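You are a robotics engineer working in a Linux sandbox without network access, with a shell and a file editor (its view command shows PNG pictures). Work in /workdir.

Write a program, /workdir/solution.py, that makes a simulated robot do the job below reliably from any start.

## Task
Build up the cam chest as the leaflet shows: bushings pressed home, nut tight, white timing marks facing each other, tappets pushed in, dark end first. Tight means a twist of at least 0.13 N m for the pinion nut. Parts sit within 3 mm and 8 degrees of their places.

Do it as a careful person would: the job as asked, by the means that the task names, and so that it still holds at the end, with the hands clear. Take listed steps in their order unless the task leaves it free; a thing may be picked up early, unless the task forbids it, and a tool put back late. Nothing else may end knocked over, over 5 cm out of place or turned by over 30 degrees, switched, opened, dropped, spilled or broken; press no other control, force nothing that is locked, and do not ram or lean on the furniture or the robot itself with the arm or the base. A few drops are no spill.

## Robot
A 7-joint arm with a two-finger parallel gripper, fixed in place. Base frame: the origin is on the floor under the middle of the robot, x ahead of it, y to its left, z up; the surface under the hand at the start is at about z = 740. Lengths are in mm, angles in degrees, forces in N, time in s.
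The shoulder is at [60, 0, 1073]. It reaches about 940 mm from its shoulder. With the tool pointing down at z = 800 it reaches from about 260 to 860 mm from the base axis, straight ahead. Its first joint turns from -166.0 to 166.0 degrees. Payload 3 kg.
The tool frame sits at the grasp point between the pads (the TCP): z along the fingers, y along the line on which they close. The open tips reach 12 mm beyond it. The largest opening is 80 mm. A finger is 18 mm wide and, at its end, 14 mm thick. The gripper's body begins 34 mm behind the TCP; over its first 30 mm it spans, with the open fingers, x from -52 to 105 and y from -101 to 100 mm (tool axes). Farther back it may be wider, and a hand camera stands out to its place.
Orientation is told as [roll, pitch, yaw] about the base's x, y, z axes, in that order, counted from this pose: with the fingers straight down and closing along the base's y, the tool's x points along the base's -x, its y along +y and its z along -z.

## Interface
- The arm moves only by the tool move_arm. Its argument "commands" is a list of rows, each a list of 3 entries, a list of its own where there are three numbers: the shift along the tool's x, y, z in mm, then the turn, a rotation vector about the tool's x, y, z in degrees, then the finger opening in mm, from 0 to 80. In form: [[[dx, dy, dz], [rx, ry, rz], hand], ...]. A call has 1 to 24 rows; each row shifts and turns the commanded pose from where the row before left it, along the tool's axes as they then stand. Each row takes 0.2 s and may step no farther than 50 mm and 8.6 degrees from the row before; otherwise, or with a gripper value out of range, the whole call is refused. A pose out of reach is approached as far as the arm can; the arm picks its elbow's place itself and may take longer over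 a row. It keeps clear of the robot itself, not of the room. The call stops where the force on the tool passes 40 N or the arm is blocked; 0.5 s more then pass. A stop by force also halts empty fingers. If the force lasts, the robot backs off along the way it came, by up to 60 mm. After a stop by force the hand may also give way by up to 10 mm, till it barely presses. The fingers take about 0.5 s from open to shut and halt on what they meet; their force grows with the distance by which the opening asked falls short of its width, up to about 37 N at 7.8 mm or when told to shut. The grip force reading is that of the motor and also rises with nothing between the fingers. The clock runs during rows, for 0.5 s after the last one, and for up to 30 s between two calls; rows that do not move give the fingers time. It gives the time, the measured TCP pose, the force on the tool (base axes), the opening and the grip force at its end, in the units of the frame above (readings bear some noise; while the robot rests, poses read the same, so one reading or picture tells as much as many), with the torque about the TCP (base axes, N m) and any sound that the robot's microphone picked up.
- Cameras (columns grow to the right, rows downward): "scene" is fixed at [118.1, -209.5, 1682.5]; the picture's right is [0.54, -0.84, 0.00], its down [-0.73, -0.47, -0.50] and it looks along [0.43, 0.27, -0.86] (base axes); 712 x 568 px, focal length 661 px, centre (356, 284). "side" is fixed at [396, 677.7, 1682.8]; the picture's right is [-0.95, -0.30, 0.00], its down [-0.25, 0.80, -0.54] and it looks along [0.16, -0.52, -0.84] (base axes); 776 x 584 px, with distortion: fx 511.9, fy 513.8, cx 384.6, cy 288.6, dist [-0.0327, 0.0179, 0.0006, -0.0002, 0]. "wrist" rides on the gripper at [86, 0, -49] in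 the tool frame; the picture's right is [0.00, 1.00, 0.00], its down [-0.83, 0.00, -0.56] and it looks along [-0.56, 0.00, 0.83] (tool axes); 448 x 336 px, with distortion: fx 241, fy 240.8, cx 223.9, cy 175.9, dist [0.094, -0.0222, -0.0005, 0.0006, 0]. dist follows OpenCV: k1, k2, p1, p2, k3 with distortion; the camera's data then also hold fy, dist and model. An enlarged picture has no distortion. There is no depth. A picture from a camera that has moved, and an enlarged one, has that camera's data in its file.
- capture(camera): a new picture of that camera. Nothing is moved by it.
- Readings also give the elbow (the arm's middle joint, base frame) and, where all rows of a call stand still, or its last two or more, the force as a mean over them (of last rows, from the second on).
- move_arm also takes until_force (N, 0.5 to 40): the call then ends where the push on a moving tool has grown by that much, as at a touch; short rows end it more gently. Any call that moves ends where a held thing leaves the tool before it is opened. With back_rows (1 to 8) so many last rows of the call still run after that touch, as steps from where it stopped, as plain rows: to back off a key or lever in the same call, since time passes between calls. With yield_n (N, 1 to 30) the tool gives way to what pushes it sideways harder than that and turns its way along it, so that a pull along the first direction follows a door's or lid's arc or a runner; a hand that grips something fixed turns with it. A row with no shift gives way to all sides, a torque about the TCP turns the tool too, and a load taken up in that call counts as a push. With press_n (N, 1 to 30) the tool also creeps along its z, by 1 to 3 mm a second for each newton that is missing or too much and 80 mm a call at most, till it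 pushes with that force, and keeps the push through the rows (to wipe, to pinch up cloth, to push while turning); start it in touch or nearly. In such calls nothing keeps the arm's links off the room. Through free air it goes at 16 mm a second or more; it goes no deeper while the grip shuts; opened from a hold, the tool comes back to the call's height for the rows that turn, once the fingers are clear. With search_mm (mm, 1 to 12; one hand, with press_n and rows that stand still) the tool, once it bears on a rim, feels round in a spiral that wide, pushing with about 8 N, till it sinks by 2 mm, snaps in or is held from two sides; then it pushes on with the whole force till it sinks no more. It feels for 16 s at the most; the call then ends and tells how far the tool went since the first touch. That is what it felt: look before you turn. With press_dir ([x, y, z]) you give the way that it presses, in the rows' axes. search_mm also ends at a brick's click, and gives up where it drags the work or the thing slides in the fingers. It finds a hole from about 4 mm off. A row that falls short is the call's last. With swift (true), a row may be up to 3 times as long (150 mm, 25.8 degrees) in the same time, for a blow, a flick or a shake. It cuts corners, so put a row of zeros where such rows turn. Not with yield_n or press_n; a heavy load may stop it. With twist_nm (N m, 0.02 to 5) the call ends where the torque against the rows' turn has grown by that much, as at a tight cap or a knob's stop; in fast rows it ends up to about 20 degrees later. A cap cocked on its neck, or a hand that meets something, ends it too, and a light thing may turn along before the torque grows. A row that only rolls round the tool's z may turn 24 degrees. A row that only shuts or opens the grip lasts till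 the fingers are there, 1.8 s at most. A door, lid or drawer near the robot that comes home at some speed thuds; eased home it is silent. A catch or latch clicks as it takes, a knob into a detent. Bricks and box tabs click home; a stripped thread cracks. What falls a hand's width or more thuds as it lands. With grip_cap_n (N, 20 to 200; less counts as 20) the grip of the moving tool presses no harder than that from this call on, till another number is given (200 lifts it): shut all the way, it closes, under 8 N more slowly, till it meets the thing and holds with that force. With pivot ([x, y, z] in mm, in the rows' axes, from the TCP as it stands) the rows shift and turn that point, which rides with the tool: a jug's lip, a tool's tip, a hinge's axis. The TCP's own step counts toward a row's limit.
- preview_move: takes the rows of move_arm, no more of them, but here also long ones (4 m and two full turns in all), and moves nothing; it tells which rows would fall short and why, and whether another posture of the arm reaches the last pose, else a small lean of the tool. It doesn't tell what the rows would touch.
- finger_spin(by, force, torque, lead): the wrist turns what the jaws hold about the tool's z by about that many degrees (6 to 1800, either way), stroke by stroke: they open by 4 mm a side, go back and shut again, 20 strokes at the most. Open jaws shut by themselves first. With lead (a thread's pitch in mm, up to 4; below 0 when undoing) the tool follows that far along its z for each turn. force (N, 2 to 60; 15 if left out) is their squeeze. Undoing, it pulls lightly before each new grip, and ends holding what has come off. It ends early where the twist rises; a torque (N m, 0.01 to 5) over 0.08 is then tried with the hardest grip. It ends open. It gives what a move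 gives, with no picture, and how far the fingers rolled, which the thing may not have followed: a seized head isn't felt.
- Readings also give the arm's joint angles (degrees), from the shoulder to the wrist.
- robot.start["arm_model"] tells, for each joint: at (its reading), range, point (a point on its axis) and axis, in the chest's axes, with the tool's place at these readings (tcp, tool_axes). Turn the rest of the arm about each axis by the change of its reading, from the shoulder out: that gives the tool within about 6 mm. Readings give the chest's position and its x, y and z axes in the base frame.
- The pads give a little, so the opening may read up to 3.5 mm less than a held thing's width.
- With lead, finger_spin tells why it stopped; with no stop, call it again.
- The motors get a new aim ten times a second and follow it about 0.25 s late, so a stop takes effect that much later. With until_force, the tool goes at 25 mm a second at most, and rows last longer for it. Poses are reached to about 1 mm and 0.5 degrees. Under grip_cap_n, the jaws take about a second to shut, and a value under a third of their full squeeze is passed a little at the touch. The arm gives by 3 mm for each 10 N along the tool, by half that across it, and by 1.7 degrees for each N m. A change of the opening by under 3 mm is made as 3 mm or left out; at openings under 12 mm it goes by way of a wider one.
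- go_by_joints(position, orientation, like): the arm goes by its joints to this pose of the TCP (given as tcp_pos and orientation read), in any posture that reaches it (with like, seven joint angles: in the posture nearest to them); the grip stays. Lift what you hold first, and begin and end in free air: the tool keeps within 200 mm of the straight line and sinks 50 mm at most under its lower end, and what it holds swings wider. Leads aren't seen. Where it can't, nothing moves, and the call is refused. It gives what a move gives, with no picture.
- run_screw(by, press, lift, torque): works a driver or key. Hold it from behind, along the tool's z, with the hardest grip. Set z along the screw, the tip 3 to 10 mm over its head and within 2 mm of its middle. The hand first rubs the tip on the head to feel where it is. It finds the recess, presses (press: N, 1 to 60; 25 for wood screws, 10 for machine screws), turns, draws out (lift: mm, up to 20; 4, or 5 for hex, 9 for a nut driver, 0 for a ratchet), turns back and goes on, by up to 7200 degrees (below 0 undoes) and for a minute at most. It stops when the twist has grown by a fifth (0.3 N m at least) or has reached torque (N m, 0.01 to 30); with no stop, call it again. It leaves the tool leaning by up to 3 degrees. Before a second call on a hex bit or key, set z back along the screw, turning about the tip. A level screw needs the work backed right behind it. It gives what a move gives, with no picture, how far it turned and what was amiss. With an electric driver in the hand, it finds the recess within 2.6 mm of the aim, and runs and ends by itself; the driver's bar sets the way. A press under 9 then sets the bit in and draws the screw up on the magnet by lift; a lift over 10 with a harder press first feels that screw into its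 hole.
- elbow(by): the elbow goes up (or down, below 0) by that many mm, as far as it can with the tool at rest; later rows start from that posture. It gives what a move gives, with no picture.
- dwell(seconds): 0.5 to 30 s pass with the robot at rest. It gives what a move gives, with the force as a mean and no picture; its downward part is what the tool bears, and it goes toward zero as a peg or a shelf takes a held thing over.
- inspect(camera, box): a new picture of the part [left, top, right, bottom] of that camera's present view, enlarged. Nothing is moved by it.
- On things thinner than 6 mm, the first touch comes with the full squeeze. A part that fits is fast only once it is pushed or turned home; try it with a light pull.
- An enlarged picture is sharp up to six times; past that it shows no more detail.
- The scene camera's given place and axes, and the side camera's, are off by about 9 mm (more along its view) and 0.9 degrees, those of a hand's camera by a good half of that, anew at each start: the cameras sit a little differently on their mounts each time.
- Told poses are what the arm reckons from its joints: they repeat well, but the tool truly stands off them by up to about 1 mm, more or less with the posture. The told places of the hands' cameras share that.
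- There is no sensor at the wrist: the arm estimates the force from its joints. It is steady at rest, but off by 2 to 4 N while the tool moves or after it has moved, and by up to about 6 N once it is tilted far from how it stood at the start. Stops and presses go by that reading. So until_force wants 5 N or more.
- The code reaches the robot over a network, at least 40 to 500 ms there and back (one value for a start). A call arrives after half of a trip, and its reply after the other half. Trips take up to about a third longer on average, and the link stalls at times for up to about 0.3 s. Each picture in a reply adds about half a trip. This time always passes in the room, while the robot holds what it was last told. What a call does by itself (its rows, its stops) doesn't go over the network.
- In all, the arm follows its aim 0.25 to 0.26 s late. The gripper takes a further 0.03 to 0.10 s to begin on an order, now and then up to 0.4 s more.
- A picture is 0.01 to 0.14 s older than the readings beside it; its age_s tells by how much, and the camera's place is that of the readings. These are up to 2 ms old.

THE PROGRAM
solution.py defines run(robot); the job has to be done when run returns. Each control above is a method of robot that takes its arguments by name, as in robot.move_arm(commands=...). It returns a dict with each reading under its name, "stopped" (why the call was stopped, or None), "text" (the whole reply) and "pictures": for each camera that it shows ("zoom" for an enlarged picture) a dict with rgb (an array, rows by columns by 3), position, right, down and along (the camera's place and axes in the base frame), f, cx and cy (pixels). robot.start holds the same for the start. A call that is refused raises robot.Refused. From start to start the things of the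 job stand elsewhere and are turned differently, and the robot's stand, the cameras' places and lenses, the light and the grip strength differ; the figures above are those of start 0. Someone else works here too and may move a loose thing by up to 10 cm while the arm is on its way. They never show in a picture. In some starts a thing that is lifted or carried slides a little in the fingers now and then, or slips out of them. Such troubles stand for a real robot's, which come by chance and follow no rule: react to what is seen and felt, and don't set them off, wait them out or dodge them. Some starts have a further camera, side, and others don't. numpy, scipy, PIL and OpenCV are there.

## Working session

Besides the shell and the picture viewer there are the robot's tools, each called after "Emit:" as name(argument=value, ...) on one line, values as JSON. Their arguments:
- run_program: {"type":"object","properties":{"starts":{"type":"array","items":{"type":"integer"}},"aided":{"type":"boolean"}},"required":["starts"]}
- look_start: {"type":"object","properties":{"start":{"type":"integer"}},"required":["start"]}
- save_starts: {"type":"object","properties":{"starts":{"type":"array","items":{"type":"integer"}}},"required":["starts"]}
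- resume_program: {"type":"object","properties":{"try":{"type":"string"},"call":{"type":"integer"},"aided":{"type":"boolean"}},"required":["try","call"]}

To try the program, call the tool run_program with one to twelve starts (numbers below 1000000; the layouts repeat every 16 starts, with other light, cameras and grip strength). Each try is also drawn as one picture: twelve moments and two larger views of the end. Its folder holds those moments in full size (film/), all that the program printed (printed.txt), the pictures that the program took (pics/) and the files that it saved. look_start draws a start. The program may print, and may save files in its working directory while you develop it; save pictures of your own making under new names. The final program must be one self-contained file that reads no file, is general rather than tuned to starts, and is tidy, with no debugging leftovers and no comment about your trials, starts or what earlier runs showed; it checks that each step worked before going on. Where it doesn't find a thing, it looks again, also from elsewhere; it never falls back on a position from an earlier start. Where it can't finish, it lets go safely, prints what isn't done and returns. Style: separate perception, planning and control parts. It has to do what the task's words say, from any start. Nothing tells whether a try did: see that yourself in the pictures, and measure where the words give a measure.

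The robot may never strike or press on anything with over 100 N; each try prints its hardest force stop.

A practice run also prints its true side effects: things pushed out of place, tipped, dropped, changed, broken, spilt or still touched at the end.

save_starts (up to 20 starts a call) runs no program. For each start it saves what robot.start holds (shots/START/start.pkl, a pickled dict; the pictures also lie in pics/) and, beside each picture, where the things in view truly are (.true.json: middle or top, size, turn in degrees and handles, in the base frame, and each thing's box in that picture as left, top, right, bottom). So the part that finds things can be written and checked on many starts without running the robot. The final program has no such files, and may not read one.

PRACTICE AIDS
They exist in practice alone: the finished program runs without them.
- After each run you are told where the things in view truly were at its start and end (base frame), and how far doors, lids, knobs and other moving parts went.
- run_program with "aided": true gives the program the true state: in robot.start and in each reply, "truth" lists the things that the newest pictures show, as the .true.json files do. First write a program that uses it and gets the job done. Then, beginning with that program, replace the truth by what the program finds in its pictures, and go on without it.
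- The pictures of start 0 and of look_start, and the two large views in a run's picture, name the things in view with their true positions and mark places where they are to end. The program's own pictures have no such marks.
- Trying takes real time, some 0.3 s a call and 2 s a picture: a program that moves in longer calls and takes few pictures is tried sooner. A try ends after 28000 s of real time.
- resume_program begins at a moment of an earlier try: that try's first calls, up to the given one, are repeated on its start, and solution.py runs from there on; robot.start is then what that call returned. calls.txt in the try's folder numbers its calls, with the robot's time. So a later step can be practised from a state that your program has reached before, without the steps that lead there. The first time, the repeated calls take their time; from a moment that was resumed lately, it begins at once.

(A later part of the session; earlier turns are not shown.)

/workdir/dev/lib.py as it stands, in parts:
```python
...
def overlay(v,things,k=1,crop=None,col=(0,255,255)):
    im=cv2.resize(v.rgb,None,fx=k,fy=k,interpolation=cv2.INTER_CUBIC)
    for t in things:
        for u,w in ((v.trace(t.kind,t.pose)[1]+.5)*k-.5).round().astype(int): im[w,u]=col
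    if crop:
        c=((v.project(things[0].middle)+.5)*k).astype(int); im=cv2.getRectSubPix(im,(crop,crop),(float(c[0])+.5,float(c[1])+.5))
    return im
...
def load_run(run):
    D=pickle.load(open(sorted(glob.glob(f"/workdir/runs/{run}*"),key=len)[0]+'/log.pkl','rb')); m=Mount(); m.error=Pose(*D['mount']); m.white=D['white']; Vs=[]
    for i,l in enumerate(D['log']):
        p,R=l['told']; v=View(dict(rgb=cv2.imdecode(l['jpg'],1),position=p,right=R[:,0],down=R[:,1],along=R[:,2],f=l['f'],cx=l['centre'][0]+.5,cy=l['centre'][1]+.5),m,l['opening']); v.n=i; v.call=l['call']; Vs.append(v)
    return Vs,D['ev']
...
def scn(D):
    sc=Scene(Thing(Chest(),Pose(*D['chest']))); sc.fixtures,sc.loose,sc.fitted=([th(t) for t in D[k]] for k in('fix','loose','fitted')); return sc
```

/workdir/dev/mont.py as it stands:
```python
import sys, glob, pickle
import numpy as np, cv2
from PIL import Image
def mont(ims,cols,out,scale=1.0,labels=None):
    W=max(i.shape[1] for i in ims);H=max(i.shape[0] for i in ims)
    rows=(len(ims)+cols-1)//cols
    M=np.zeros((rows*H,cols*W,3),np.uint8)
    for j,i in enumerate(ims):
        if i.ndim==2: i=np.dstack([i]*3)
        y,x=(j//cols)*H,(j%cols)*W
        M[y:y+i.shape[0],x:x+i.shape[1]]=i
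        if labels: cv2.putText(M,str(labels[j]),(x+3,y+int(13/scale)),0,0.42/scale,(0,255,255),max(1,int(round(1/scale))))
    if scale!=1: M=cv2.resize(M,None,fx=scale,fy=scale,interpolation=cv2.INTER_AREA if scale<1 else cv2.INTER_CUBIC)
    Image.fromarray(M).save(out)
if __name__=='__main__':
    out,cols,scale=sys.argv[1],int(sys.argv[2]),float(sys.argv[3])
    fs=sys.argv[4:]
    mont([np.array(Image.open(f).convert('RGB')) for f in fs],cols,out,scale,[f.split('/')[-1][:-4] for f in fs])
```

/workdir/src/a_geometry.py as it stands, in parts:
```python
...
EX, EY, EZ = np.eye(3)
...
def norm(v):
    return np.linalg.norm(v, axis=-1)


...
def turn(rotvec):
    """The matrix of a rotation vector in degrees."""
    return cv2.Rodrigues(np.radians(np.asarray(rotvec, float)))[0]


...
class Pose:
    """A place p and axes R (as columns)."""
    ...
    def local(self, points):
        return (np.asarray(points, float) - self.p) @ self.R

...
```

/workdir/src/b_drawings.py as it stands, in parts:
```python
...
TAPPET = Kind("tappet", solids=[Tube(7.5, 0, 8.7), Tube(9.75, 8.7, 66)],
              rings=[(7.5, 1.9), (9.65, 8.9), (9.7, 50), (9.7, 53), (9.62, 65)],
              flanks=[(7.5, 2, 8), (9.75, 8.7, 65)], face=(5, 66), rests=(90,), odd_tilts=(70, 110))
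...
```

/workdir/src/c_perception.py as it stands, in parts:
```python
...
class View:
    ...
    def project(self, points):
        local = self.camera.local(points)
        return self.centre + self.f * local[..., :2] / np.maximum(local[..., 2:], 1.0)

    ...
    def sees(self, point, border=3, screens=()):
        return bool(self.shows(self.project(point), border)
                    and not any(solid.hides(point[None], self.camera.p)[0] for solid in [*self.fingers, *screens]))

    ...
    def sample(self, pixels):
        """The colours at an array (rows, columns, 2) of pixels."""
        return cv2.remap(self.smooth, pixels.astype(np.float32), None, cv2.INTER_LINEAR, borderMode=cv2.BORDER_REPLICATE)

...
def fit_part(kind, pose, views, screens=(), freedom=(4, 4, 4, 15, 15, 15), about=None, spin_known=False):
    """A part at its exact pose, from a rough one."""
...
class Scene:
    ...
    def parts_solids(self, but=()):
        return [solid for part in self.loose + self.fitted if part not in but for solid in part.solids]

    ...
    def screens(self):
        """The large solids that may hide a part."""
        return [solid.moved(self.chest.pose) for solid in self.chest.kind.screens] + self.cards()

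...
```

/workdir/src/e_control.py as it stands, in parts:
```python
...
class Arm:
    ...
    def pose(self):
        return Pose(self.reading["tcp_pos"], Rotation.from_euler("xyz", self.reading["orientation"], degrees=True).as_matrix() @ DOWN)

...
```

```bash
cd /workdir; cat src/e_control.py
```

```text
# ======================================================================================
# Control
# ======================================================================================

class Mishap(Exception):
    """Something didn't go as planned."""


class Refusal(Mishap):
    """The robot refused a call, and nothing has moved."""


class Arm:
    """The robot's controls, in terms of poses. `aim` follows the commanded pose, from which the rows count."""

    def __init__(self, robot):
        self.robot, self.reading = robot, robot.start
        self.lens, self.mount = robot.start["pictures"]["wrist"], Mount()
        self.aim, self.asked_opening = self.pose, 80.0

    @property
    def pose(self):
        return Pose(self.reading["tcp_pos"], Rotation.from_euler("xyz", self.reading["orientation"], degrees=True).as_matrix() @ DOWN)

    @property
    def joints(self):
        return np.array(self.reading["joint angles"], float)

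    @property
    def opening(self):
        return self.reading["opening"]

    def call(self, control, aim=None, **arguments):
        """Works a control that should end at some aim. False if the call was stopped."""
        try:
            self.reading = getattr(self.robot, control)(**arguments)
        except self.robot.Refused as refusal:
            raise Refusal(f"the robot refused a move: {refusal}") from None
        self.aim = self.pose if self.reading["stopped"] or aim is None else aim.towards(self.pose, 0.25)
        return not self.reading["stopped"]

    def follow(self, goal, step, **guards):
        """Goes straight towards a pose, by rows of at most that many mm. False if it was stopped on the way."""
        start = self.aim
        count = int(max(norm(goal.p - start.p) / step, norm(turn_of(start.R.T @ goal.R)) / 6)) + 1
        for first in range(0, count, 24):
            poses = [start.towards(goal, (i + 1) / count) for i in range(first, min(count, first + 24))]
            rows = [[a.local(b.p).tolist(), turn_of(a.R.T @ b.R).tolist(), self.asked_opening]
                    for a, b in itertools.pairwise([self.aim, *poses])]
            if not self.call("move_arm", poses[-1], commands=rows, **guards):
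                return False
        return True

    def line(self, goal, step=30):
        """Goes straight to a pose through free air."""
        if not self.follow(goal, step):
            raise Mishap(f"the arm was stopped: {self.reading['stopped']}")

    def feel(self, goal, step=1.2, force=7):
        """Goes slowly towards a pose till it touches something. Gives the distance that is left."""
        way = unit(goal.p - self.aim.p)
        arrived = self.follow(goal, step, until_force=force)
        left = (goal.p - self.pose.p) @ way
        if not arrived:
            self.aim = goal.shifted(-left * way)
        return left

    def settle(self, goal):
        """Repeats an aim till the arm, which sticks a little, is at just that height."""
        for _ in range(5):
            if abs(self.pose.p[2] - goal.p[2]) > 0.45:
                self.line(goal)

    def jump(self, pose, joints):
        orientation = Rotation.from_matrix(pose.R @ DOWN).as_euler("xyz", degrees=True)
        if not self.call("go_by_joints", pose, position=pose.p.tolist(), orientation=orientation.tolist(), like=joints.tolist()):
            raise Mishap(f"the arm was stopped: {self.reading['stopped']}")

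    def set_opening(self, opening):
        if opening != self.asked_opening:
            self.asked_opening = float(opening)
            self.line(self.aim)

    def spin(self, by, torque, lead):
        """Screws on what is between the fingers. True once it holds that torque."""
        self.call("finger_spin", by=by, force=25, torque=torque, lead=lead)
        self.asked_opening = self.opening
        return "rose to the torque" in self.reading["text"]

    def zoom(self, pixel, factor):
        """An enlarged picture round that pixel of the hand camera."""
        size = vec(*self.lens["rgb"].shape[1::-1])
        half = size / 2 / factor
        middle = np.clip(pixel, half, size - half)
        reply = self.robot.inspect(camera="wrist", box=np.r_[middle - half, middle + half].tolist())
        return View(reply["pictures"]["zoom"], self.mount, self.opening)

    def view(self, point, width):
        """A picture that shows about so many mm round a point."""
        local = (self.pose @ TOLD_CAMERA @ self.mount.error).local(point)
        flat = cv2.projectPoints(local[None], np.zeros(3), np.zeros(3), np.eye(3), self.lens.get("dist"))[0].ravel()
        factor = self.lens["rgb"].shape[1] / self.lens["f"] * local[2] / width
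        return self.zoom(vec(self.lens["cx"], self.lens["cy"]) + self.lens["f"] * flat, np.clip(factor, 1.15, 6))

    def close_up(self, part):
        return self.view(part.middle, 45 + 1.7 * max(part.kind.length, 2 * part.kind.radius))

    def quarters(self):
        """The hand camera's whole view, in four enlarged pictures."""
        rows, columns = self.lens["rgb"].shape[:2]
        return [self.zoom(corner, 1.85) for corner in itertools.product((0, columns), (0, rows))]


class Worker:
    """Moves the arm about the scene."""

    def __init__(self, arm, planner):
        self.arm, self.planner, self.scene = arm, planner, planner.scene

    def travel(self, goal, load=()):
        """Goes through free air to a pose, with the elbow up."""
        route = self.planner.route(self.arm.joints, goal, round(self.arm.opening), load)
        if route is None:
            raise Mishap("there is no clear way to the next pose")
        for pose, joints in route:
            self.swing_to(pose, joints)

    def swing_to(self, pose, joints):
        """Goes straight by the joints. A way that the robot doesn't find at once is gone by halves."""
        halfway = (self.arm.joints + joints) / 2
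        try:
            self.arm.jump(pose, joints)
        except Refusal:
            if np.abs(joints - halfway).max() < 10:
                self.arm.line(pose, 10)
            else:
                self.swing_to(self.planner.kinematics.forward(halfway)[0], halfway)
                self.swing_to(pose, joints)

    def reaches(self, goal):
        try:
            self.travel(goal)
        except Mishap:
            return False
        return True

    def rise(self):
        self.arm.line(self.planner.hover(self.arm.aim))

    def approach(self, goal, step):
        """Goes to a pose just over the work: straight if it is near, else by way of free air."""
        aim = self.arm.aim
        if norm(goal.p - aim.p) > 70 or angle_between(goal.R[:, 1], aim.R[:, 1]) > 15:
            self.rise()
            self.travel(self.planner.hover(goal))
            self.arm.line(goal.raised(24))
        self.arm.line(goal, step)


class Scout(Worker):
    """Carries the camera round the bench and keeps the scene up to date. Its patience lasts for so many looks in vain."""

    visited, patience = (), 36

    def find_chest(self):
        for station in self.planner.lookouts():
            if self.reaches(station):
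                view = self.arm.zoom((0, 0), 1)
                if pose := spot_chest(self.scene.chest.kind, view, self.scene.bench):
                    return pose
        raise Mishap("the cam chest can't be seen")

    def measure_chest(self):
        """Finds the chest's exact pose and the camera's mount. Gives the views that it took for this."""
        chest, mount = self.scene.chest, self.arm.mount
        chest.pose = self.find_chest()
        views, sightings = [], []
        for station in self.planner.chest_stations():
            if self.reaches(station):
                wide = self.arm.view(chest.pose @ vec(10, 0, 60), 500)
                sightings.append((wide, spot_chest(chest.kind, wide, self.scene.bench)))
                views += [self.arm.view(chest.pose @ vec(10, y, 60), 210) for y in (-60, 60)]
        rough = calibrate_roughly(chest.kind, chest.pose, [sighting for sighting in sightings if sighting[1]], mount)
        chest.pose, support = calibrate(chest.kind, rough, views, mount)
        if support < 0.5:
            raise Mishap("the cam chest can't be measured")
        balance_white(chest.kind, chest.pose, views, mount)
        return views

    def sweep_bench(self):
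        return [view for station in self.planner.survey_stations() if self.reaches(station) for view in self.arm.quarters()]

    def survey(self):
        chest = self.scene.chest
        close, views = self.measure_chest(), self.sweep_bench()
        chest.pose, _ = calibrate(chest.kind, chest.pose, close + views, self.arm.mount)
        self.scene.find_fixtures(views)
        self.take_stock(views)

    def look_round(self, place, wide=False):
        """Views of a place from three sides."""
        stations = (station for station in self.planner.stations_round(place, 280 if wide else 220) if self.reaches(station))
        self.arm.set_opening(80)
        return [view for _ in itertools.islice(stations, 3) for view in (self.arm.quarters() if wide else [self.arm.view(place, 170)])]

    def take_stock(self, views, place=None, radius=0):
        """Looks for the missing parts in the views, and from close by where these leave a doubt."""
        scene = self.scene
        doubts = (part.middle for part in Finder(scene, views, place, radius).take_stock()
                  if scene.missing(part.kind) and all(norm(part.middle - visited) > 30 for visited in self.visited))
        for doubt in itertools.islice(doubts, 1 + sum(map(scene.missing, NEEDED))):
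            self.visited += (doubt,)
            Finder(scene, self.look_round(doubt), doubt).take_stock()

    def ever_wider(self, place):
        """Sets of views to search, each with a place and the radius round it that is gone through thoroughly."""
        in_chest, on_trays = self.planner.nooks()
        close = self.look_round(place)
        self.scene.recount(close)
        yield close, place, 0
        yield close, place, 80
        wide = self.look_round(place, wide=True)
        yield wide, place, 0
        yield from ((self.look_round(nook), nook, 80) for nook in in_chest)
        yield self.sweep_bench(), None, 0
        yield wide, place, 160
        yield from ((self.look_round(nook), nook, 60) for nook in sorted(on_trays, key=lambda nook: norm(nook - place))[:4])

    def search(self, kind, place):
        """Looks for a missing part, and for any that it has knocked away, beginning at the place where it was last."""
        scene, self.visited = self.scene, ()
        lacking = {other: scene.missing(other) - (other is kind) for other in NEEDED}
        for look in self.ever_wider(place):
            self.take_stock(*look)
            if self.patience == 0 or all(scene.missing(other) <= count for other, count in lacking.items()):
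                return
            self.patience -= 1

    def part_in(self, step):
        """The part that is in a step's place or nearly, if any, as seen from here or else from three other sides."""
        part, way = Thing(step.kind, step.home), step.short + 14
        seen = self.scene.lined_up(part, way, [self.arm.close_up(part)])
        return seen if step.is_home(seen) else self.scene.lined_up(part, way, self.look_round(step.home @ (step.kind.length * EZ)))


class Fitter(Worker):
    """Handles the parts. `move` is the one that it works on, `hold` the part's pose in the tool's frame while it is held,
    and `place` where the part was last known to be free."""

    move = hold = place = None

    @property
    def held(self):
        return Thing(self.move.part.kind, self.arm.pose @ self.hold)

    def carry(self, goal):
        self.travel(self.planner.hover(goal), [self.hold @ solid.skin(10) for solid in self.move.part.kind.solids])

    def look_at(self, part):
        view = self.arm.close_up(part)
        if self.scene.showing(part, [view]) and not self.scene.still_there(part, [view]):
            raise Mishap(f"the {part.kind.name} isn't where it was")
        return view

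    def gauge(self, tool, opening):
        """Feels for a shim's top with the fingertips. Gives the pose in which they clasp it, but not what it lies on."""
        arm = self.arm
        arm.set_opening(18)
        arm.line(tool.raised(7), 6)
        if not 2 < arm.feel(tool.raised(-3), 0.7, 6) < 8:
            raise Mishap("the shim can't be felt")
        top = arm.pose.p[2] - tool.p[2]
        arm.line(tool.raised(top + 4), 3)
        arm.set_opening(opening)
        return tool.raised(top - 2)

    def pick(self, move):
        """Takes a part, after a last look at it from above and from close by."""
        arm, part, grip = self.arm, move.part, move.grip
        self.move, self.place = move, part.middle
        self.travel(self.planner.hover(backed_off(move.tool)))
        arm.set_opening(grip.opening)
        above = self.look_at(part)
        arm.line(backed_off(move.tool))
        seen = self.scene.refit(part, [above, self.look_at(part)])
        tool = move.tool.shifted(seen.pose @ grip.point - part.pose @ grip.point)
        is_fine = part.kind is SHIM and move.bite < 1 and angle_between(tool.axis, -seen.pose.axis) < 3
        if is_fine:
            tool = self.gauge(tool, grip.opening)
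        if arm.feel(tool, 3) > 2 and arm.feel(tool) > 2:
            raise Mishap(f"the fingers met something on the way to the {part.kind.name}")
        if is_fine:
            arm.settle(tool)
        arm.set_opening(0)
        if abs(arm.opening - grip.width) > 3.5 + abs(grip.skew) / 6:
            raise Mishap(f"the fingers shut to {arm.opening} mm on the {part.kind.name}")
        self.move, self.hold = replace(move, part=seen, tool=tool), grip.clamped(arm.pose.inverse() @ seen.pose)
        arm.line(arm.aim.raised(22), 6)
        self.rise()
        self.check_hold()

    def has_slipped(self):
        """Whether the fingers have shut on nothing. The part is then to be looked for under them."""
        if self.hold and self.arm.opening < self.move.grip.width / 2:
            self.hold, self.place = None, vec(*self.held.middle[:2], self.scene.bench + 20)
        return self.hold is None

    def check_hold(self):
        """Sees how the part sits in the fingers now. Gives how far its leading end has moved in them."""
        if self.has_slipped():
            raise Mishap(f"the {self.move.part.kind.name} slipped out of the fingers")
        before, view = self.hold, self.arm.close_up(self.held)
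        self.hold = sight_in_hand(self.held.kind, before, self.move.grip.point, view, self.scene.screens() + self.scene.parts_solids())
        return norm(self.hold.p - before.p)

    def release(self):
        self.place, self.hold = self.held.middle, None
        self.arm.set_opening(self.move.grip.opening)
        self.arm.line(self.arm.aim.shifted(-24 * self.arm.aim.axis), 8)

    def put_down(self, target):
        """Sets the held part down at a pose on the bench or on a tray."""
        self.carry(target @ self.hold.inverse())
        self.check_hold()
        tool = target @ self.hold.inverse()
        self.arm.line(tool.raised(24))
        self.arm.feel(tool)
        self.release()
        self.rise()

    def back_out(self):
        """After a mishap, ends with the hand empty and high. A part that is still held is put aside,
        and failing that it is lowered onto whatever is under it."""
        arm = self.arm
        for attempt in range(4):
            try:
                arm.line(arm.aim)
                if self.has_slipped():
                    arm.set_opening(max(arm.asked_opening, min(80, arm.opening + 6)))
                elif attempt > 1:
                    arm.feel(arm.aim.raised(self.scene.bench - arm.aim.p[2]), 3)
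                    self.release()
                arm.line(arm.aim.raised(24), 8)
                self.rise()
                if self.hold:
                    tool = self.move.part.pose @ self.move.grip.clamped(self.hold).inverse()
                    self.put_down(self.planner.resting_place(replace(self.move, tool=tool)))
                return
            except Mishap as mishap:
                print(f"While backing out, {mishap}")
        raise Mishap("the hand can't get clear")

    def offer(self, step):
        """Brings the held part to the mouth of its place. Gives the goal that it is lined up with."""
        obstacles = Obstacles(self.scene.solids())
        for _ in range(3):
            goal = self.planner.best_goal(step, self.hold, self.move.grip, obstacles, (0, 1.5, 3))
            if goal is None:
                break
            mouth = step.mouth(goal)
            self.carry(mouth @ self.hold.inverse())
            self.arm.line(mouth.raised(25) @ self.hold.inverse())
            if self.check_hold() < 2:
                if self.arm.feel(mouth @ self.hold.inverse(), 5, 10) > 5 and self.arm.feel(mouth @ self.hold.inverse()) > 5:
                    raise Mishap(f"something is in the {step.kind.name}'s way")
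                return goal
            self.rise()
        raise Mishap(f"the {step.kind.name} sits badly in the fingers")

    def ease_in(self, goal):
        """Slides the held part along its axis to a goal. Where it catches, it is eased off and tried a little aside."""
        left = self.arm.feel(goal @ self.hold.inverse())
        for nudge in NUDGES:
            if left < 1.5 or self.has_slipped():
                return
            tool = goal @ nudge @ self.hold.inverse()
            self.arm.line(tool.shifted((left + 2) * goal.axis), 1.5)
            left = self.arm.feel(tool)

    def slide_in(self, step):
        for _ in range(3):
            goal = self.offer(step)
            mouth = self.arm.aim
            self.ease_in(goal)
            self.check_hold()
            if goal.local(self.held.pose.p)[2] < 3:
                return
            self.arm.line(mouth, 4)
            self.rise()
        raise Mishap(f"the {step.kind.name} doesn't go in")

    def press_bushing(self, step):
        """Presses on the flange with the tips of the fingers."""
        arm = self.arm
        top = self.planner.upright(step.home @ ((BUSHING.length + FINGER_TIP) * EZ), 12, arm.aim)
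        arm.set_opening(12)
        for force in (30, 36):
            self.approach(top.raised(12), 4)
            arm.feel(top.raised(-17), 1.25, force)
            if arm.pose.p[2] < top.p[2] + 1.5 and "snap" in arm.reading.get("heard", ""):
                return
        if arm.pose.p[2] > top.p[2] + 1.5:
            raise Mishap("the bushing doesn't go home")

    def tighten_nut(self, step):
        """Spins the nut down its thread, with the fingers following it, till it is tight."""
        arm, opening = self.arm, GRIPS[NUT][0].opening
        seated = self.planner.upright(step.home @ ((FINGER_TIP + 6) * EZ), opening, arm.aim)
        if self.hold:
            self.place, self.hold = step.home.p, None
            arm.spin(720, NUT_TORQUE, NUT_LEAD)
        else:
            arm.set_opening(opening)
            self.approach(seated.raised(24), 8)
        stops = 0
        for _ in range(8):
            arm.feel(Pose(seated.p, swing(arm.aim.axis, -EZ) @ arm.aim.R))
            stops = stops + 1 if arm.spin(900, NUT_TORQUE, 0.1) else 0
            if stops == 2:
                return
        raise Mishap("the nut doesn't get tight")

    def push_tappet(self, step):
        """Pushes on the tappet's end with the side of the shut fingers till it meets its cam."""
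        arm, out = self.arm, step.home.axis
        end = hand_down(step.home @ ((TAPPET.length + 9) * EZ) + 6 * EZ, heading(-out))
        start = end.shifted((step.short + 16) * out)
        self.approach(start.raised(24), 15)
        arm.set_opening(0)
        if arm.feel(start, 4) < 3:
            for _ in range(2):
                arm.feel(end.shifted(-6 * out), 2, 8)
            arm.line(arm.aim.shifted(14 * out))

    FINISHES = {BUSHING: press_bushing, NUT: tighten_nut, TAPPET: push_tappet}

    def finish(self, step):
        """Drives home a part that doesn't drop into its place."""
        if step.kind in self.FINISHES:
            self.FINISHES[step.kind](self, step)
        self.rise()

    def carry_out(self, step, move):
        self.pick(move)
        if move.final:
            self.slide_in(step)
            if step.kind is not NUT:
                self.release()
            self.finish(step)
        else:
            self.put_down(move.target)

    def manages(self, action, step, *arguments):
        """Whether an action went through. If it didn't, the hand backs out."""
        try:
            action(step, *arguments)
            return True
        except Mishap as mishap:
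            print(f"{step.name}: {mishap}")
            self.back_out()
            return False
```

```bash
cd /workdir; cat src/f_job.py; cat dev/drop.py; cat dev/dbg.py; cat dev/x0.py; cat build.sh
```

```text
# ======================================================================================
# The job
# ======================================================================================

BENCH_GUESS = 740.0
MOVES_PER_STEP = 9


def see_home(step, finished, scout, fitter):
    """Whether a step's part is home. One that is only part of the way in is driven on, or else counted as loose again."""
    seen = scout.part_in(step)
    finished = finished or step.kind not in fitter.FINISHES
    for _ in range(3):
        if seen and step.kind in fitter.FINISHES and not (finished and step.is_home(seen)):
            finished = fitter.manages(fitter.finish, step)
            seen = scout.part_in(step)
    if finished and step.is_home(seen):
        return True
    if seen and step.kind in (NUT, TAPPET):
        raise Mishap(f"the {step.name} is stuck")
    if seen:
        scout.scene.loose.append(seen)
    return False


def do_step(step, scout, fitter):
    scene = scout.scene
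    if not scene.loose_ones(step.kind):
        scout.search(step.kind, step.home.p + 40 * EZ)
    for _ in range(MOVES_PER_STEP):
        move = scout.planner.plan(step)
        if move is None:
            raise Mishap(f"no {step.kind.name} can be {'reached' if scene.loose_ones(step.kind) else 'found'}")
        missing = scene.missing(move.part.kind)
        scene.forget(move.part)
        finished = fitter.manages(fitter.carry_out, step, move)
        if move.final and norm((fitter.place - step.home.p)[:2]) < 90 and see_home(step, finished, scout, fitter):
            scene.fitted.append(Thing(step.kind, step.home))
            return
        if move.final or not finished:
            scout.planner.failed.append(move.tool)
        if scene.missing(move.part.kind) > missing:
            scout.search(move.part.kind, fitter.place)
    raise Mishap(f"the {step.name} has been tried too often")


def run(robot):
    arm, scene = Arm(robot), Scene(guess_chest(robot.start["pictures"]["scene"], BENCH_GUESS))
    planner = Planner(Kinematics(robot.start), scene)
    scout, fitter = Scout(arm, planner), Fitter(arm, planner)
    try:
        scout.survey()
        for step in leaflet_steps(scene.chest.pose):
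            do_step(step, scout, fitter)
        print("The cam chest is built up.")
    except Mishap as mishap:
        undone = [step.name for step in leaflet_steps(scene.chest.pose)[len(scene.fitted):]]
        print(f"Stopped, as {mishap}. Not done: {', '.join(undone)}.")


# ---- dev drop harness ----
import os
_RNG=np.random.default_rng(int(os.getcwd().split('start')[-1].split('_')[0])); _DROP={'mode':None}; _FAILED=set()
_P={'bushing':.4,'worm':.7,'pinion':.9,'nut':.8,'gear':.45,'shim':.55,'tappet':.5}
_rise0,_carry0,_do0=Worker.rise,Fitter.carry,do_step
def _let(f,way):
    a=f.arm; w=min(80,a.opening+7)
    a.call('move_arm',commands=[[(way@a.aim.R).tolist(),[0,0,0],w]]*2); a.asked_opening=w; a.set_opening(0)
    print('DROP',f.move.part.kind.name,f.scene.chest.pose.local(f.held.middle).round()); _DROP['mode']=None
    raise Mishap('dropped')
def _rise(s):
    if getattr(s,'hold',None) and _DROP['mode']=='rise':
        s.arm.line(s.arm.aim.towards(s.planner.hover(s.arm.aim),_RNG.random()**2)); _let(s,5*EZ)
    _rise0(s)
def _carry(s,goal):
    if _DROP['mode']=='transit':
        r=s.planner.route(s.arm.joints,s.planner.hover(goal),round(s.arm.opening),[s.hold@x.skin(10) for x in s.move.part.kind.solids])
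        if r:
            u=_RNG.random(); q=s.arm.joints+(r[0][1]-s.arm.joints)*(3*u*u-2*u**3); way=unit((r[0][0].p-s.arm.pose.p)*(1,1,0))*100*u*(1-u)
            s.arm.jump(s.planner.kinematics.forward(q)[0],q); _let(s,way)
    _carry0(s,goal)
Worker.rise,Fitter.carry=_rise,_carry
def do_step(step,scout,fitter):
    chain=step.name.split()[0] if ' ' in step.name else 'shaft'
    if chain in _FAILED: return print('SKIP',step.name)
    _DROP['mode']=_RNG.choice(['rise','transit'],p=[.35,.65]) if _RNG.random()<_P[step.kind.name.split()[-1]] else None
    try: _do0(step,scout,fitter)
    except Mishap as m:
        print('GAVE UP',step.name,m); _FAILED.add(chain); NEEDED[step.kind]-=scout.scene.missing(step.kind)


# ---- dev wrapper ----
import sys, pickle, time, traceback, os
np.set_printoptions(suppress=True, precision=2, linewidth=170)
_LOG=[]; _N=[0,0]; _S={}
def _wrap(cls,name,fn):
    old=getattr(cls,name); setattr(cls,name,lambda *a,**k: fn(old,*a,**k))
def _call(old,s,control,aim=None,**k):
    if time.time()-_S.setdefault('t0',time.time())>_S.get('cap',3600): raise RuntimeError('dev time cap')
    try: ok=old(s,control,aim,**k)
    except Refusal as e: print('REFUSED',e,s.joints.round(),np.round(k.get('like',0))); raise
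    r=s.reading; _N[0]+=1
    extra={a:b for a,b in k.items() if a not in('commands','position','orientation','like')}
    who='/'.join(f.name for f in traceback.extract_stack()[-9:-2] if f.name not in('<lambda>','<genexpr>','follow','line','run','do_step','carry_out','manages','finish','see_home','<listcomp>','jump','swing_to','ever_wider','reaches') and not f.name.startswith('_'))
    more=[f'{a}={b}'[:(45 if 'as much as was' in str(b) else 400)] for a,b in r.items() if a not in _S['keys'] and not a.startswith(('joints allow','mean force'))]
    print('    #%d %.0fs'%(_N[0],r['clock']),who,list(extra.values()) or '',s.pose.p,'e',aim and (s.pose.p-aim.p).round(1),'F',r['contact_force'],'op',r['opening'],r['finger_force'],*more,r['text'].replace('\n','; ') if control=='finger_spin' else '', r['stopped'] if r['stopped'] and not more else '')
    return ok
_wrap(Arm,'call',_call)
def _zoom(old,s,*a):
    v=old(s,*a); _N[0]+=1; v.n=len(_LOG)
    _LOG.append(dict(jpg=cv2.imencode('.png',v.rgb)[1],told=(v.told.p,v.told.R),f=v.f,centre=v.centre,p=s.pose.p,R=s.pose.R,opening=s.opening,call=_N[0])); return v
_wrap(Arm,'zoom',_zoom)
def _ov(tag,v,things):
    im=cv2.resize(v.rgb,None,fx=1.5,fy=1.5,interpolation=cv2.INTER_CUBIC)
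    for t,col in zip(things,((0,255,255),(255,0,255))):
        for u,w in ((v.trace(t.kind,t.pose)[1]+.5)*1.5-.5).round().astype(int): im[w:w+2,u:u+2]=col
    cv2.putText(im,'%d %s %.2f'%(v.n,tag,things[0].support),(5,22),0,.7,(255,255,255),2); os.makedirs('ov',exist_ok=True); cv2.imwrite('ov/%03d_%s.jpg'%(v.n,tag),im[...,::-1])
_EV=[]
def _th(t): return (t.kind.name,t.pose.p,t.pose.R,t.support)
def _sc(s): return dict(chest=(s.chest.pose.p,s.chest.pose.R),fix=[_th(t) for t in s.fixtures],loose=[_th(t) for t in s.loose],fitted=[_th(t) for t in s.fitted])
def _refit(old,s,part,views):
    r=old(s,part,views); print('  refit',part.kind.name,[v.n for v in views],'d',r.middle-part.middle,turn_of(r.pose.R@part.pose.R.T).round(1),'sup %.2f'%r.support); _ov('refit',views[-1],[r])
    _EV.append(dict(ev='refit',views=[v.n for v in views],part=_th(part),scene=_sc(s))); return r
_wrap(Scene,'refit',_refit)
_FITS=[]
_fp=fit_pose
def fit_pose(*a,**k):
    r=_fp(*a,**k); _FITS.append(r); del _FITS[:-200]; return r
_PARTS=[]
_fpa=fit_part
def fit_part(*a,**k):
    r=_fpa(*a,**k); _PARTS.append(r); del _PARTS[:-200]; return r
_sih=sight_in_hand
def sight_in_hand(kind,hold,c,view,screens):
    _FITS.clear(); r=_sih(kind,hold,c,view,screens); T=view.tool.inverse(); _FITS.extend([(view.tool@hold,-1)]*6*(not _FITS)); b=max(_FITS[5:],key=lambda f:f[1])
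    d=lambda h:'%s %s'%((h@c-hold@c).round(1),turn_of(h.R@hold.R.T).round(1))
    print('  inhand',kind.name,view.n,'at',(r@c).round(1),'d',d(r),'sup %.2f'%max(f[1] for f in _FITS[:5]),'| free',d(T@b[0]),'%.2f'%b[1],len(_FITS)); _ov('hand',view,[Thing(kind,view.tool@r,b[1])])
    _EV.append(dict(ev='hand',views=[view.n],part=_th(Thing(kind,hold)),contact=c,scene=_sc(_S['scene']))); return r
def _home(old,s,part,way,views):
    _PARTS.clear(); r=old(s,part,way,views); b=max(_PARTS,key=lambda f:f.support); b=(b.pose,b.support)
    print('  HOME',bool(Step('',part.kind,part.pose,0).is_home(r)),part.kind.name,[v.n for v in views],part.pose.local(b[0].p),turn_of(part.pose.R.T@b[0].R).round(1),'%.2f'%b[1])
    if views: _ov('home',views[-1],[Thing(part.kind,*b)])
    _EV.append(dict(ev='home',views=[v.n for v in views],part=_th(part),scene=_sc(s))); return r
_wrap(Scene,'lined_up',_home)
def _finit(old,s,scene,views,place=None,radius=0): old(s,scene,views,place,radius); s.args=(place,radius)
_wrap(Finder,'__init__',_finit)
def _d(sc,p): return '%s(%d,%d,%d t%d %.2f)'%(p.kind.name[:4],*sc.chest.pose.local(p.middle),angle_between(p.pose.axis,EZ),p.support)
def _stock(old,s):
    _EV.append(dict(ev='stock',args=s.args,views=[v.n for v in s.views],scene=_sc(s.scene)))
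    n=len(s.scene.loose); t=time.process_time(); r=old(s); print('  stock',[v.n for v in s.views][:1],len(s.views),'r%d'%s.args[1],'%.0fs'%(time.process_time()-t),*[_d(s.scene,p) for p in s.scene.loose[n:]],'| doubt',*[_d(s.scene,p) for p in r if s.scene.missing(p.kind)][:4]); return r
_wrap(Finder,'take_stock',_stock)
def _plan(old,s,step):
    _EV.append(dict(ev='plan',call=_N[0],scene=_sc(s.scene))); t=time.process_time(); m=old(s,step); _S['scene']=s.scene
    print('  plan',m and _d(s.scene,m.part),'%.0fs'%(time.process_time()-t),m and (m.part.kind.name,'picktilt %d'%angle_between((m.part.pose@m.hold.inverse()).axis,-EZ),'lean %d'%round(heading(m.hold.axis[[2,0]]*(-1,1))),'bite %.1f'%(12-(m.hold@m.grip.point)[2])+' END'*m.grip.endwise+(' h%d skew%d'%(m.grip.height,m.grip.skew))*(m.grip is not GRIPS[m.part.kind][0]),'final' if m.final else ('stage',s.scene.chest.pose.local(m.target.p).round(),m.tilt))); return m
_wrap(Planner,'plan',_plan)
_do=do_step
def do_step(step,*a):
    print('STEP',step.name,'cpu %.0f'%time.process_time()); return _do(step,*a)
def _init(old,s,robot): old(s,robot); _S['arm']=s
_wrap(Arm,'__init__',_init)
_run=run
def run(robot):
    real=sys.stdout; sys.stdout=open('out.txt','w',buffering=1); _S['keys']=set(robot.start)|{'truth'}; t=time.time()
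    try: _run(robot); print('FINISHED')
    except Exception: traceback.print_exc(file=sys.stdout)
    a=_S['arm']; print('real %.0f cpu %.0f clock %.0f'%(time.time()-t,time.process_time(),a.reading['clock']))
    pickle.dump(dict(log=_LOG,ev=_EV,mount=(a.mount.error.p,a.mount.error.R),white=a.mount.white),open('log.pkl','wb')); sys.stdout=real

def restore(robot,run,call=0):
    import pickle,glob
    D=pickle.load(open(glob.glob(f'/workdir/runs/{run}')[0]+'/log.pkl','rb'))
    e=[e for e in D['ev'] if e['ev']=='plan' and e['call']>=call][0]['scene']
    K={k.name:k for k in [*NEEDED,LEAFLET,*TRAYS]}
    sc=Scene(Thing(Chest(),Pose(*e['chest']))); sc.fixtures,sc.loose,sc.fitted=([Thing(K[t[0]],Pose(t[1],t[2]),t[3]) for t in e[k]] for k in('fix','loose','fitted'))
    arm=Arm(robot); arm.mount.error=Pose(*D['mount']); arm.mount.white=D['white']; _S['scene']=sc
    P=Planner(Kinematics(robot.start),sc)
    return arm,sc,P,Scout(arm,P),Fitter(arm,P)
#!/bin/bash
# build.sh [dev files...]  -> solution.py
cd /workdir; cat src/[a-f]_*.py "$@" > solution.py; python3 -m py_compile solution.py; rm -rf __pycache__
```

```bash
cd /workdir; ./build.sh; cp -r src dev/bak/src_ctx6; cat dev/lib.py dev/t35.py dev/t36.py dev/dr.sh; for s in 35 43; do grep -n "DROP tappet\|stock.*tapp\|STEP.*tappet" runs/015_start$s/out.txt | cut -c1-200; done
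```

```text
import glob,pickle,time,json,sys,os
for f in sorted(glob.glob('/workdir/src/[a-z]*.py')): exec(compile(open(f).read(),f,'exec'))
from mont import mont
np.set_printoptions(suppress=True,precision=2,linewidth=160)
SURV=sorted(glob.glob('/workdir/runs/00[678]_start*'),key=lambda r:int(r.split('start')[1])%16)
def load(run):
    D=pickle.load(open(run+'/log.pkl','rb')); m=Mount(); m.error=Pose(*D['mount'])
    Vs=[View(l['pic'],m,l['opening']) for l in D['log']]
    for v,l in zip(Vs,D['log']): v.tag=l['tag']
    cp=Pose(*D['chest'])
    if run in SURV: C=pickle.load(open('/workdir/dev/cal.pkl','rb'))[SURV.index(run)]; cp=Pose(*C['chest']); m.error=Pose(*C['mount']); balance_white(Chest(),cp,[v for v in Vs if v.tag=='cal'],m)
    return Vs,D['log'],cp,m
def mosaic(Vs,cp,z,res,X=(-330,400),Y=(-560,600)):
    xs=np.arange(X[1],X[0],-res); ys=np.arange(Y[1],Y[0],-res)
    P=cp@np.stack([*np.meshgrid(xs,ys,indexing='ij'),np.full((len(xs),len(ys)),z)],-1)
    out=np.zeros(P.shape,np.uint8); best=np.full(P.shape[:2],1e9)
    for v in Vs:
        uv=v.project(P); d=norm((P-v.camera.p)[...,:2]); l=v.camera.local(P)
        ok=v.shows(uv)&(d<best)&~((l[...,1]/l[...,2]>.3)&(np.abs(l[...,0]/l[...,2])>.27))
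        im=cv2.remap(v.rgb,uv.astype(np.float32),None,cv2.INTER_LINEAR); out[ok]=im[ok]; best[ok]=d[ok]
    return out
def overlay(v,things,k=1,crop=None,col=(0,255,255)):
    im=cv2.resize(v.rgb,None,fx=k,fy=k,interpolation=cv2.INTER_CUBIC)
    for t in things:
        for u,w in ((v.trace(t.kind,t.pose)[1]+.5)*k-.5).round().astype(int): im[w,u]=col
    if crop:
        c=((v.project(things[0].middle)+.5)*k).astype(int); im=cv2.getRectSubPix(im,(crop,crop),(float(c[0])+.5,float(c[1])+.5))
    return im
KINDS={k.name:k for k in [*GEARS.values(),BUSHING,WORM,PINION,NUT,SHIM,TAPPET]}
FIX={f.name:f for f in [LEAFLET,*TRAYS]}
def load_scene(k):
    D=pickle.load(open(f'/workdir/dev/scene{k}.pkl','rb')); sc=Scene(Thing(Chest(),Pose(*D['chest'])))
    sc.fixtures=[Thing(FIX[n],Pose(p,R)) for n,p,R in D['fix']]; sc.loose=[sc.at_rest(Thing(KINDS[n],Pose(p,R))) for n,p,R in D['loose']]
    return sc
def load_run(run):
    D=pickle.load(open(sorted(glob.glob(f"/workdir/runs/{run}*"),key=len)[0]+'/log.pkl','rb')); m=Mount(); m.error=Pose(*D['mount']); m.white=D['white']; Vs=[]
    for i,l in enumerate(D['log']):
        p,R=l['told']; v=View(dict(rgb=cv2.imdecode(l['jpg'],1),position=p,right=R[:,0],down=R[:,1],along=R[:,2],f=l['f'],cx=l['centre'][0]+.5,cy=l['centre'][1]+.5),m,l['opening']); v.n=i; v.call=l['call']; Vs.append(v)
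    return Vs,D['ev']
def th(t): return Thing({**KINDS,**FIX}[t[0]],Pose(t[1],t[2]),t[3])
def scn(D):
    sc=Scene(Thing(Chest(),Pose(*D['chest']))); sc.fixtures,sc.loose,sc.fitted=([th(t) for t in D[k]] for k in('fix','loose','fitted')); return sc
# replay Finder on logged stock events: t35.py RUN firstview..
from lib import *
cv2.setNumThreads(1)
Vs,E=load_run(sys.argv[1]); ids=[int(x) for x in sys.argv[2:]]; ims=[]
for e in E:
    if e['ev']=='stock' and e['views'] and (e['views'][0] in ids or not ids and len(e['views'])<20):
        sc=scn(e['scene']); cp=sc.chest.pose; n=len(sc.loose); V=[Vs[i] for i in e['views']]; t=time.time()
        D=Finder(sc,V,*e.get('args',())).take_stock(); scr=sc.screens()+sc.parts_solids(but=sc.loose[n:])
        f=lambda p:'%s(%d,%d,%d t%d %.2f %s)'%(p.kind.name[:4],*cp.local(p.middle),angle_between(p.pose.axis,EZ),p.support,[m for v in V if (m:=len(v.trace(p.kind,p.pose,scr)[0]))])
        print(e['views'][0],len(V),e.get('args',(0,0))[1],'%ds'%(time.time()-t),*map(f,sc.loose[n:]),'|',*[f(p) for p in D if sc.missing(p.kind)][:2],flush=True)
        ims+=[overlay(v,(sc.loose[n:]+D)[:1]) for v in V[:3]]
if ims and ids: mont(ims[:9],3,'/tmp/v.png',.9)
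from lib import *
K=Kinematics(pickle.load(open('/workdir/shots/1/start.pkl','rb')))
for run,i in (('014_start13',3),('014_start14',6),('014_start10',7)):
    Vs,E=load_run(run); e=[e for e in E if e['ev']=='plan' and len(e['scene']['fitted'])==i][0]; sc=scn(e['scene']); P=Planner(K,sc); st=leaflet_steps(sc.chest.pose)[i]; mv=P.plan(st); ob=Obstacles(sc.solids())
    for n,T in (('tool',mv.tool),('back',backed_off(mv.tool)),('hover',P.hover(backed_off(mv.tool))),('hov0',P.hover(mv.tool)),('goal',P.hover(mv.target@mv.hold.inverse()))):
        q=K.solve(T); print(run,n,T.p,q.round(),'m %.0f'%K.margin(q),'arm %.0f'%P.arm_gap(q,ob),'hand',ob.gaps(T@BODY_POINTS).min(initial=99).round())
    a,b=K.solve(P.hover(mv.tool)),q; ps=np.array([K.forward(j)[0].p for j in np.linspace(a,b,20)]); d=unit(ps[-1]-ps[0]); print(' dev',norm(np.cross(ps-ps[0],d)).max(),'sink',min(ps[0,2],ps[-1,2])-ps[:,2].min())
print(K.low,K.high)
#!/bin/bash
for r in /workdir/runs/$1*; do echo "== $(basename $r) $(tail -1 $r/out.txt)"; python3 - $r/out.txt <<'P'
import sys,re
for blk in open(sys.argv[1]).read().split('STEP ')[1:]:
    L=blk.split('\n'); o=[]; bad=False
    for l in L[1:]:
        if l.startswith('DROP'): o.append('D'+re.sub(r'[ .]+',',',l[l.index('['):]).replace('[,','[').replace(',]',']')); bad=True
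        elif l.startswith('  stock'): m=re.findall(r'\((.*?)\)',l.split('|')[0]); o.append('('+';'.join(m)+')' if m else '.')
        elif l.startswith('  plan'): o.append('NONE' if 'None' in l else ('f' if 'final' in l else 's')+'E'*('END' in l)+'k'*('skew' in l))
        elif l.startswith('GAVE'): o.append('GAVEUP'); bad=True
        elif l and not l.startswith((' ','SKIP','FINI','real','The cam')) and not l.endswith('dropped'): o.append('<'+l.split(': ')[-1].split(';')[0][-38:]+'>'); bad=True
    if bad: print(' ',L[0].split(' cpu')[0].replace(' cam',''),''.join(o).replace(' 0.',' .')[:420])
P
done
703:STEP red tappet cpu 395
705:STEP yellow tappet cpu 395
721:DROP tappet [-90.  71. 198.]
736:  stock [252] 3 r0 2s tapp(-110,108,9 t89 0.52) | doubt
768:STEP green tappet cpu 401
782:DROP tappet [ -47. -281.  131.]
793:  stock [263] 3 r0 3s tapp(-47,-281,27 t89 0.59) | doubt
822:STEP blue tappet cpu 406
838:DROP tappet [ -49. -219.  200.]
848:  stock [275] 3 r0 3s tapp(-68,-253,16 t89 0.55) | doubt
572:STEP red tappet cpu 181
586:DROP tappet [-164. -219.  146.]
597:  stock [208] 3 r0 6s | doubt tapp(-144,-241,15 t85 0.24)
601:  stock [211] 3 r0 2s tapp(-158,-245,17 t90 0.59) | doubt
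630:STEP yellow tappet cpu 192
644:DROP tappet [-132. -353.   73.]
654:  stock [222] 3 r0 2s tapp(-132,-353,27 t90 0.63) | doubt
683:STEP green tappet cpu 197
712:STEP blue tappet cpu 198
728:DROP tappet [ -72. -135.  196.]
738:  stock [240] 3 r0 2s tapp(-97,-170,9 t89 0.66) | doubt
```

```bash
cd /workdir/dev; cat > t37.py <<'E'
# all tappets found by Finder in run 015: both ways round, supports and brightness of the ends
from lib import *
cv2.setNumThreads(1)
ims=[]
def ends(part,V):
    out=[]
    for v in V:
        pts=part.pose@np.outer([2.5,4.5,6.5,59,61,63],EZ)
        px=v.project(pts); s=v.sample(px[None])[0].mean(1); out.append('%d/%d'%(np.median(s[:3]),np.median(s[3:])))
    return out
for r in sorted(glob.glob('/workdir/runs/015*')):
    Vs,E=load_run(os.path.basename(r))
    for e,nx in zip(E,E[1:]):
        if e['ev']=='stock' and 0<len(e['views'])<20:
            sc=scn(e['scene']); s2=scn(nx['scene'])
            new=[p for p in s2.loose if p.kind is TAPPET and all(norm(p.middle-q.middle)>3 for q in sc.loose)]
            for p in new:
                V=[Vs[i] for i in e['views'] if Vs[i].sees(p.middle)]; scr=sc.screens()+sc.parts_solids()
                a=fit_part(TAPPET,p.pose,V,scr); b=max((fit_part(TAPPET,p.pose@Pose((66+d)*EZ,turn(180*EX)),V,scr) for d in (-8,-4,0,4,8)),key=lambda f:f.support)
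                print(r[-2:],e['views'][0],sc.chest.pose.local(p.middle).round(),'%.2f %.2f'%(a.support,b.support),'shift %.1f'%(a.pose.local(b.middle)[2]-33),ends(a,V),ends(b,V))
                if (r[-2:],e['views'][0]) in (('35',252),('43',240),('43',211)): ims+=[overlay(v,[a],2,420) for v in V[:3]]
mont(ims[:9],3,'/tmp/v.png',.8)
E
OMP_NUM_THREADS=1 timeout 500 python3 t37.py
```

```text
33 239 [-128. -244.   27.] 0.59 0.30 shift -4.1 ['68/236', '141/157', '56/107'] ['187/32', '148/59', '103/56']
35 252 [-110.  108.   10.] 0.52 0.26 shift -7.1 ['131/34', '29/89', '46/118'] ['69/49', '82/69', '98/67']
35 263 [ -48. -281.   27.] 0.59 0.30 shift -4.1 ['59/146', '118/102', '47/92'] ['110/32', '99/48', '94/47']
35 275 [ -69. -253.   17.] 0.55 0.29 shift -7.0 ['44/198', '123/193', '43/100'] ['196/33', '178/60', '99/82']
38 386 [  29. -225.   15.] 0.66 0.70 shift 10.1 ['108/140'] ['145/108']
38 390 [ -41. -254.   27.] 0.53 0.26 shift -7.1 ['41/120', '49/121', '102/132'] ['117/93', '67/62', '115/42']
38 417 [  28. -225.   14.] 0.67 0.67 shift 9.3 ['103/137'] ['79/105']
38 428 [ -46. -276.   17.] 0.56 0.29 shift -4.1 ['96/95', '42/107', '40/88'] ['92/47', '109/44', '90/36']
43 211 [-159. -245.   17.] 0.58 0.32 shift -4.4 ['58/104', '34/252', '138/158'] ['109/44', '228/32', '160/63']
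43 222 [-133. -354.   27.] 0.63 0.34 shift -7.0 ['63/129', '116/162', '83/243'] ['116/69', '159/51', '190/70']
43 240 [ -97. -170.   10.] 0.66 0.34 shift -4.1 ['71/134', '123/93', '59/176'] ['66/21', '141/54', '171/54']
44 234 [ -63. -204.   17.] 0.60 0.31 shift -7.0 ['75/178', '115/119', '43/107'] ['88/47', '115/55', '95/51']
44 245 [ -61. -314.   27.] 0.63 0.36 shift -7.0 ['52/145', '56/136', '113/146'] ['143/133', '65/69', '134/47']
44 258 [-188.  408.   10.] 0.60 0.27 shift -4.1 ['253/71', '43/75', '54/104'] ['245/218', '39/44', '106/54']
45 337 [ -37. -234.   17.] 0.61 0.32 shift -4.1 ['77/178', '103/103', '45/104'] ['154/34', '101/50', '101/48']
46 349 [  24. -365.   10.] 0.67 0.32 shift -3.8 ['91/73', '127/116'] ['128/81', '102/127']
```

View /tmp/v.png

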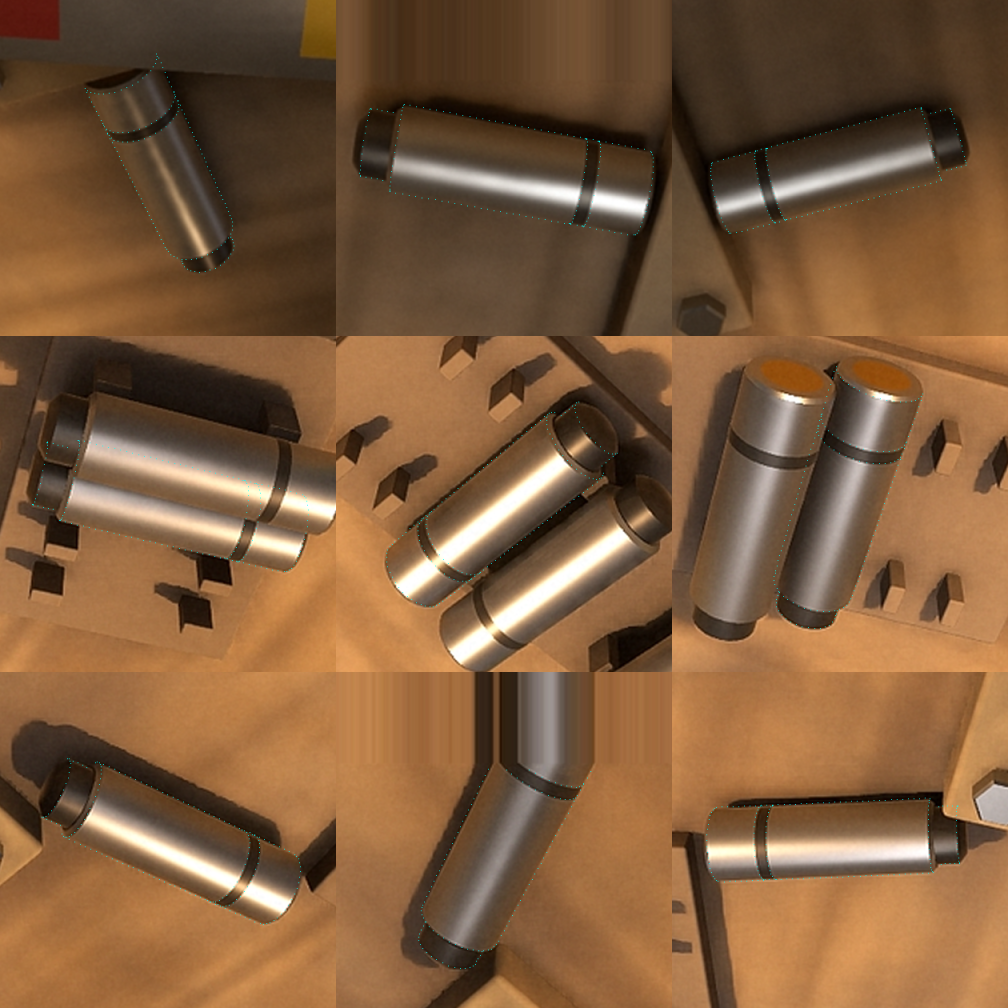

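```bash
cd /workdir; sed -n 736,767p runs/015_start35/out.txt | grep -v '#' | cut -c1-170; sed -n '738,$p' runs/015_start43/out.txt | grep -v '#' | cut -c1-170; ls runs/015_start35/ov | grep -E '^25[5-9]'; ls runs/015_start43/ov | tail -4; cd dev; python3 mont.py /tmp/v.png 2 .7 ../runs/015_start35/ov/258_* ../runs/015_start35/ov/259_* $(ls ../runs/015_start43/ov/* | tail -2)
```

```text
  stock [252] 3 r0 2s tapp(-110,108,9 t89 0.52) | doubt
  plan tapp(-110,108,9 t89 0.52) 0s ('tappet', 'picktilt 0', 'lean -90', 'bite 8.0', 'final')
  refit tappet [255] d [-0.48 -0.12 -0.  ] [0.  0.  0.1] sup 0.45
  refit tappet [256] d [ 0.12 -0.03 -0.  ] [ 0.  0. -0.] sup 0.52
  refit tappet [255, 256] d [-0.37 -0.07  0.  ] [0. 0. 0.] sup 0.50
  inhand tappet 257 at [-0.7  0.   4.1] d [-0.  0. -0.] [ 0.   0.2 -0. ] sup 0.59 | free [-1.3  0.   0.7] [-0.  -0.3  0. ] 0.60 14
  inhand tappet 258 at [-0.7  0.   4.1] d [-0.  0. -0.] [0. 0. 0.] sup 0.67 | free [-0.7  0.   0.4] [-0.  -0.2  0. ] 0.66 14
  inhand tappet 259 at [-0.7  0.   4.1] d [-0.  0.  0.] [-0.  -0.1 -0.1] sup 0.74 | free [-0.1  0.   0.1] [ 0.  -0.1 -0.1] 0.74 14
  HOME True tappet [260] [-0.01 -0.04  0.59] [ 0.2 -0.   0. ] 0.46
  stock [240] 3 r0 2s tapp(-97,-170,9 t89 0.66) | doubt
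  plan tapp(-97,-170,9 t89 0.66) 0s ('tappet', 'picktilt 0', 'lean 90', 'bite 8.0', 'final')
  refit tappet [243] d [-0.16  0.11  0.01] [0.  0.  0.1] sup 0.67
  refit tappet [244] d [-0.8  -0.19  0.05] [-0.  -0.  -0.1] sup 0.72
  refit tappet [243, 244] d [-0.    0.09 -0.  ] [0. 0. 0.] sup 0.68
  inhand tappet 245 at [0.3 0.  4. ] d [-0.   0.   0.8] [-0.  0. -0.] sup 0.65 | free [-0.8  0.   1. ] [-0.  -0.6 -0.1] 0.65 14
  inhand tappet 246 at [0.2 0.  4.1] d [-0.   0.   0.1] [-0.   0.3 -0.1] sup 0.61 | free [-1.   0.   0.4] [-0.  -0.4 -0.3] 0.63 14
  inhand tappet 247 at [0.2 0.  4. ] d [-0.  -0.  -0.2] [ 0.  -0.5  0. ] sup 0.72 | free [-0.9 -0.   0.1] [-0.  -1.  -0.1] 0.74 14
  HOME True tappet [248] [-0.01 -0.08  0.37] [ 0.4 -0.  -0. ] 0.64
The cam chest is built up.
FINISHED
real 1940 cpu 202 clock 1329
255_refit.jpg
256_refit.jpg
257_hand.jpg
258_hand.jpg
259_hand.jpg
245_hand.jpg
246_hand.jpg
247_hand.jpg
248_home.jpg
```

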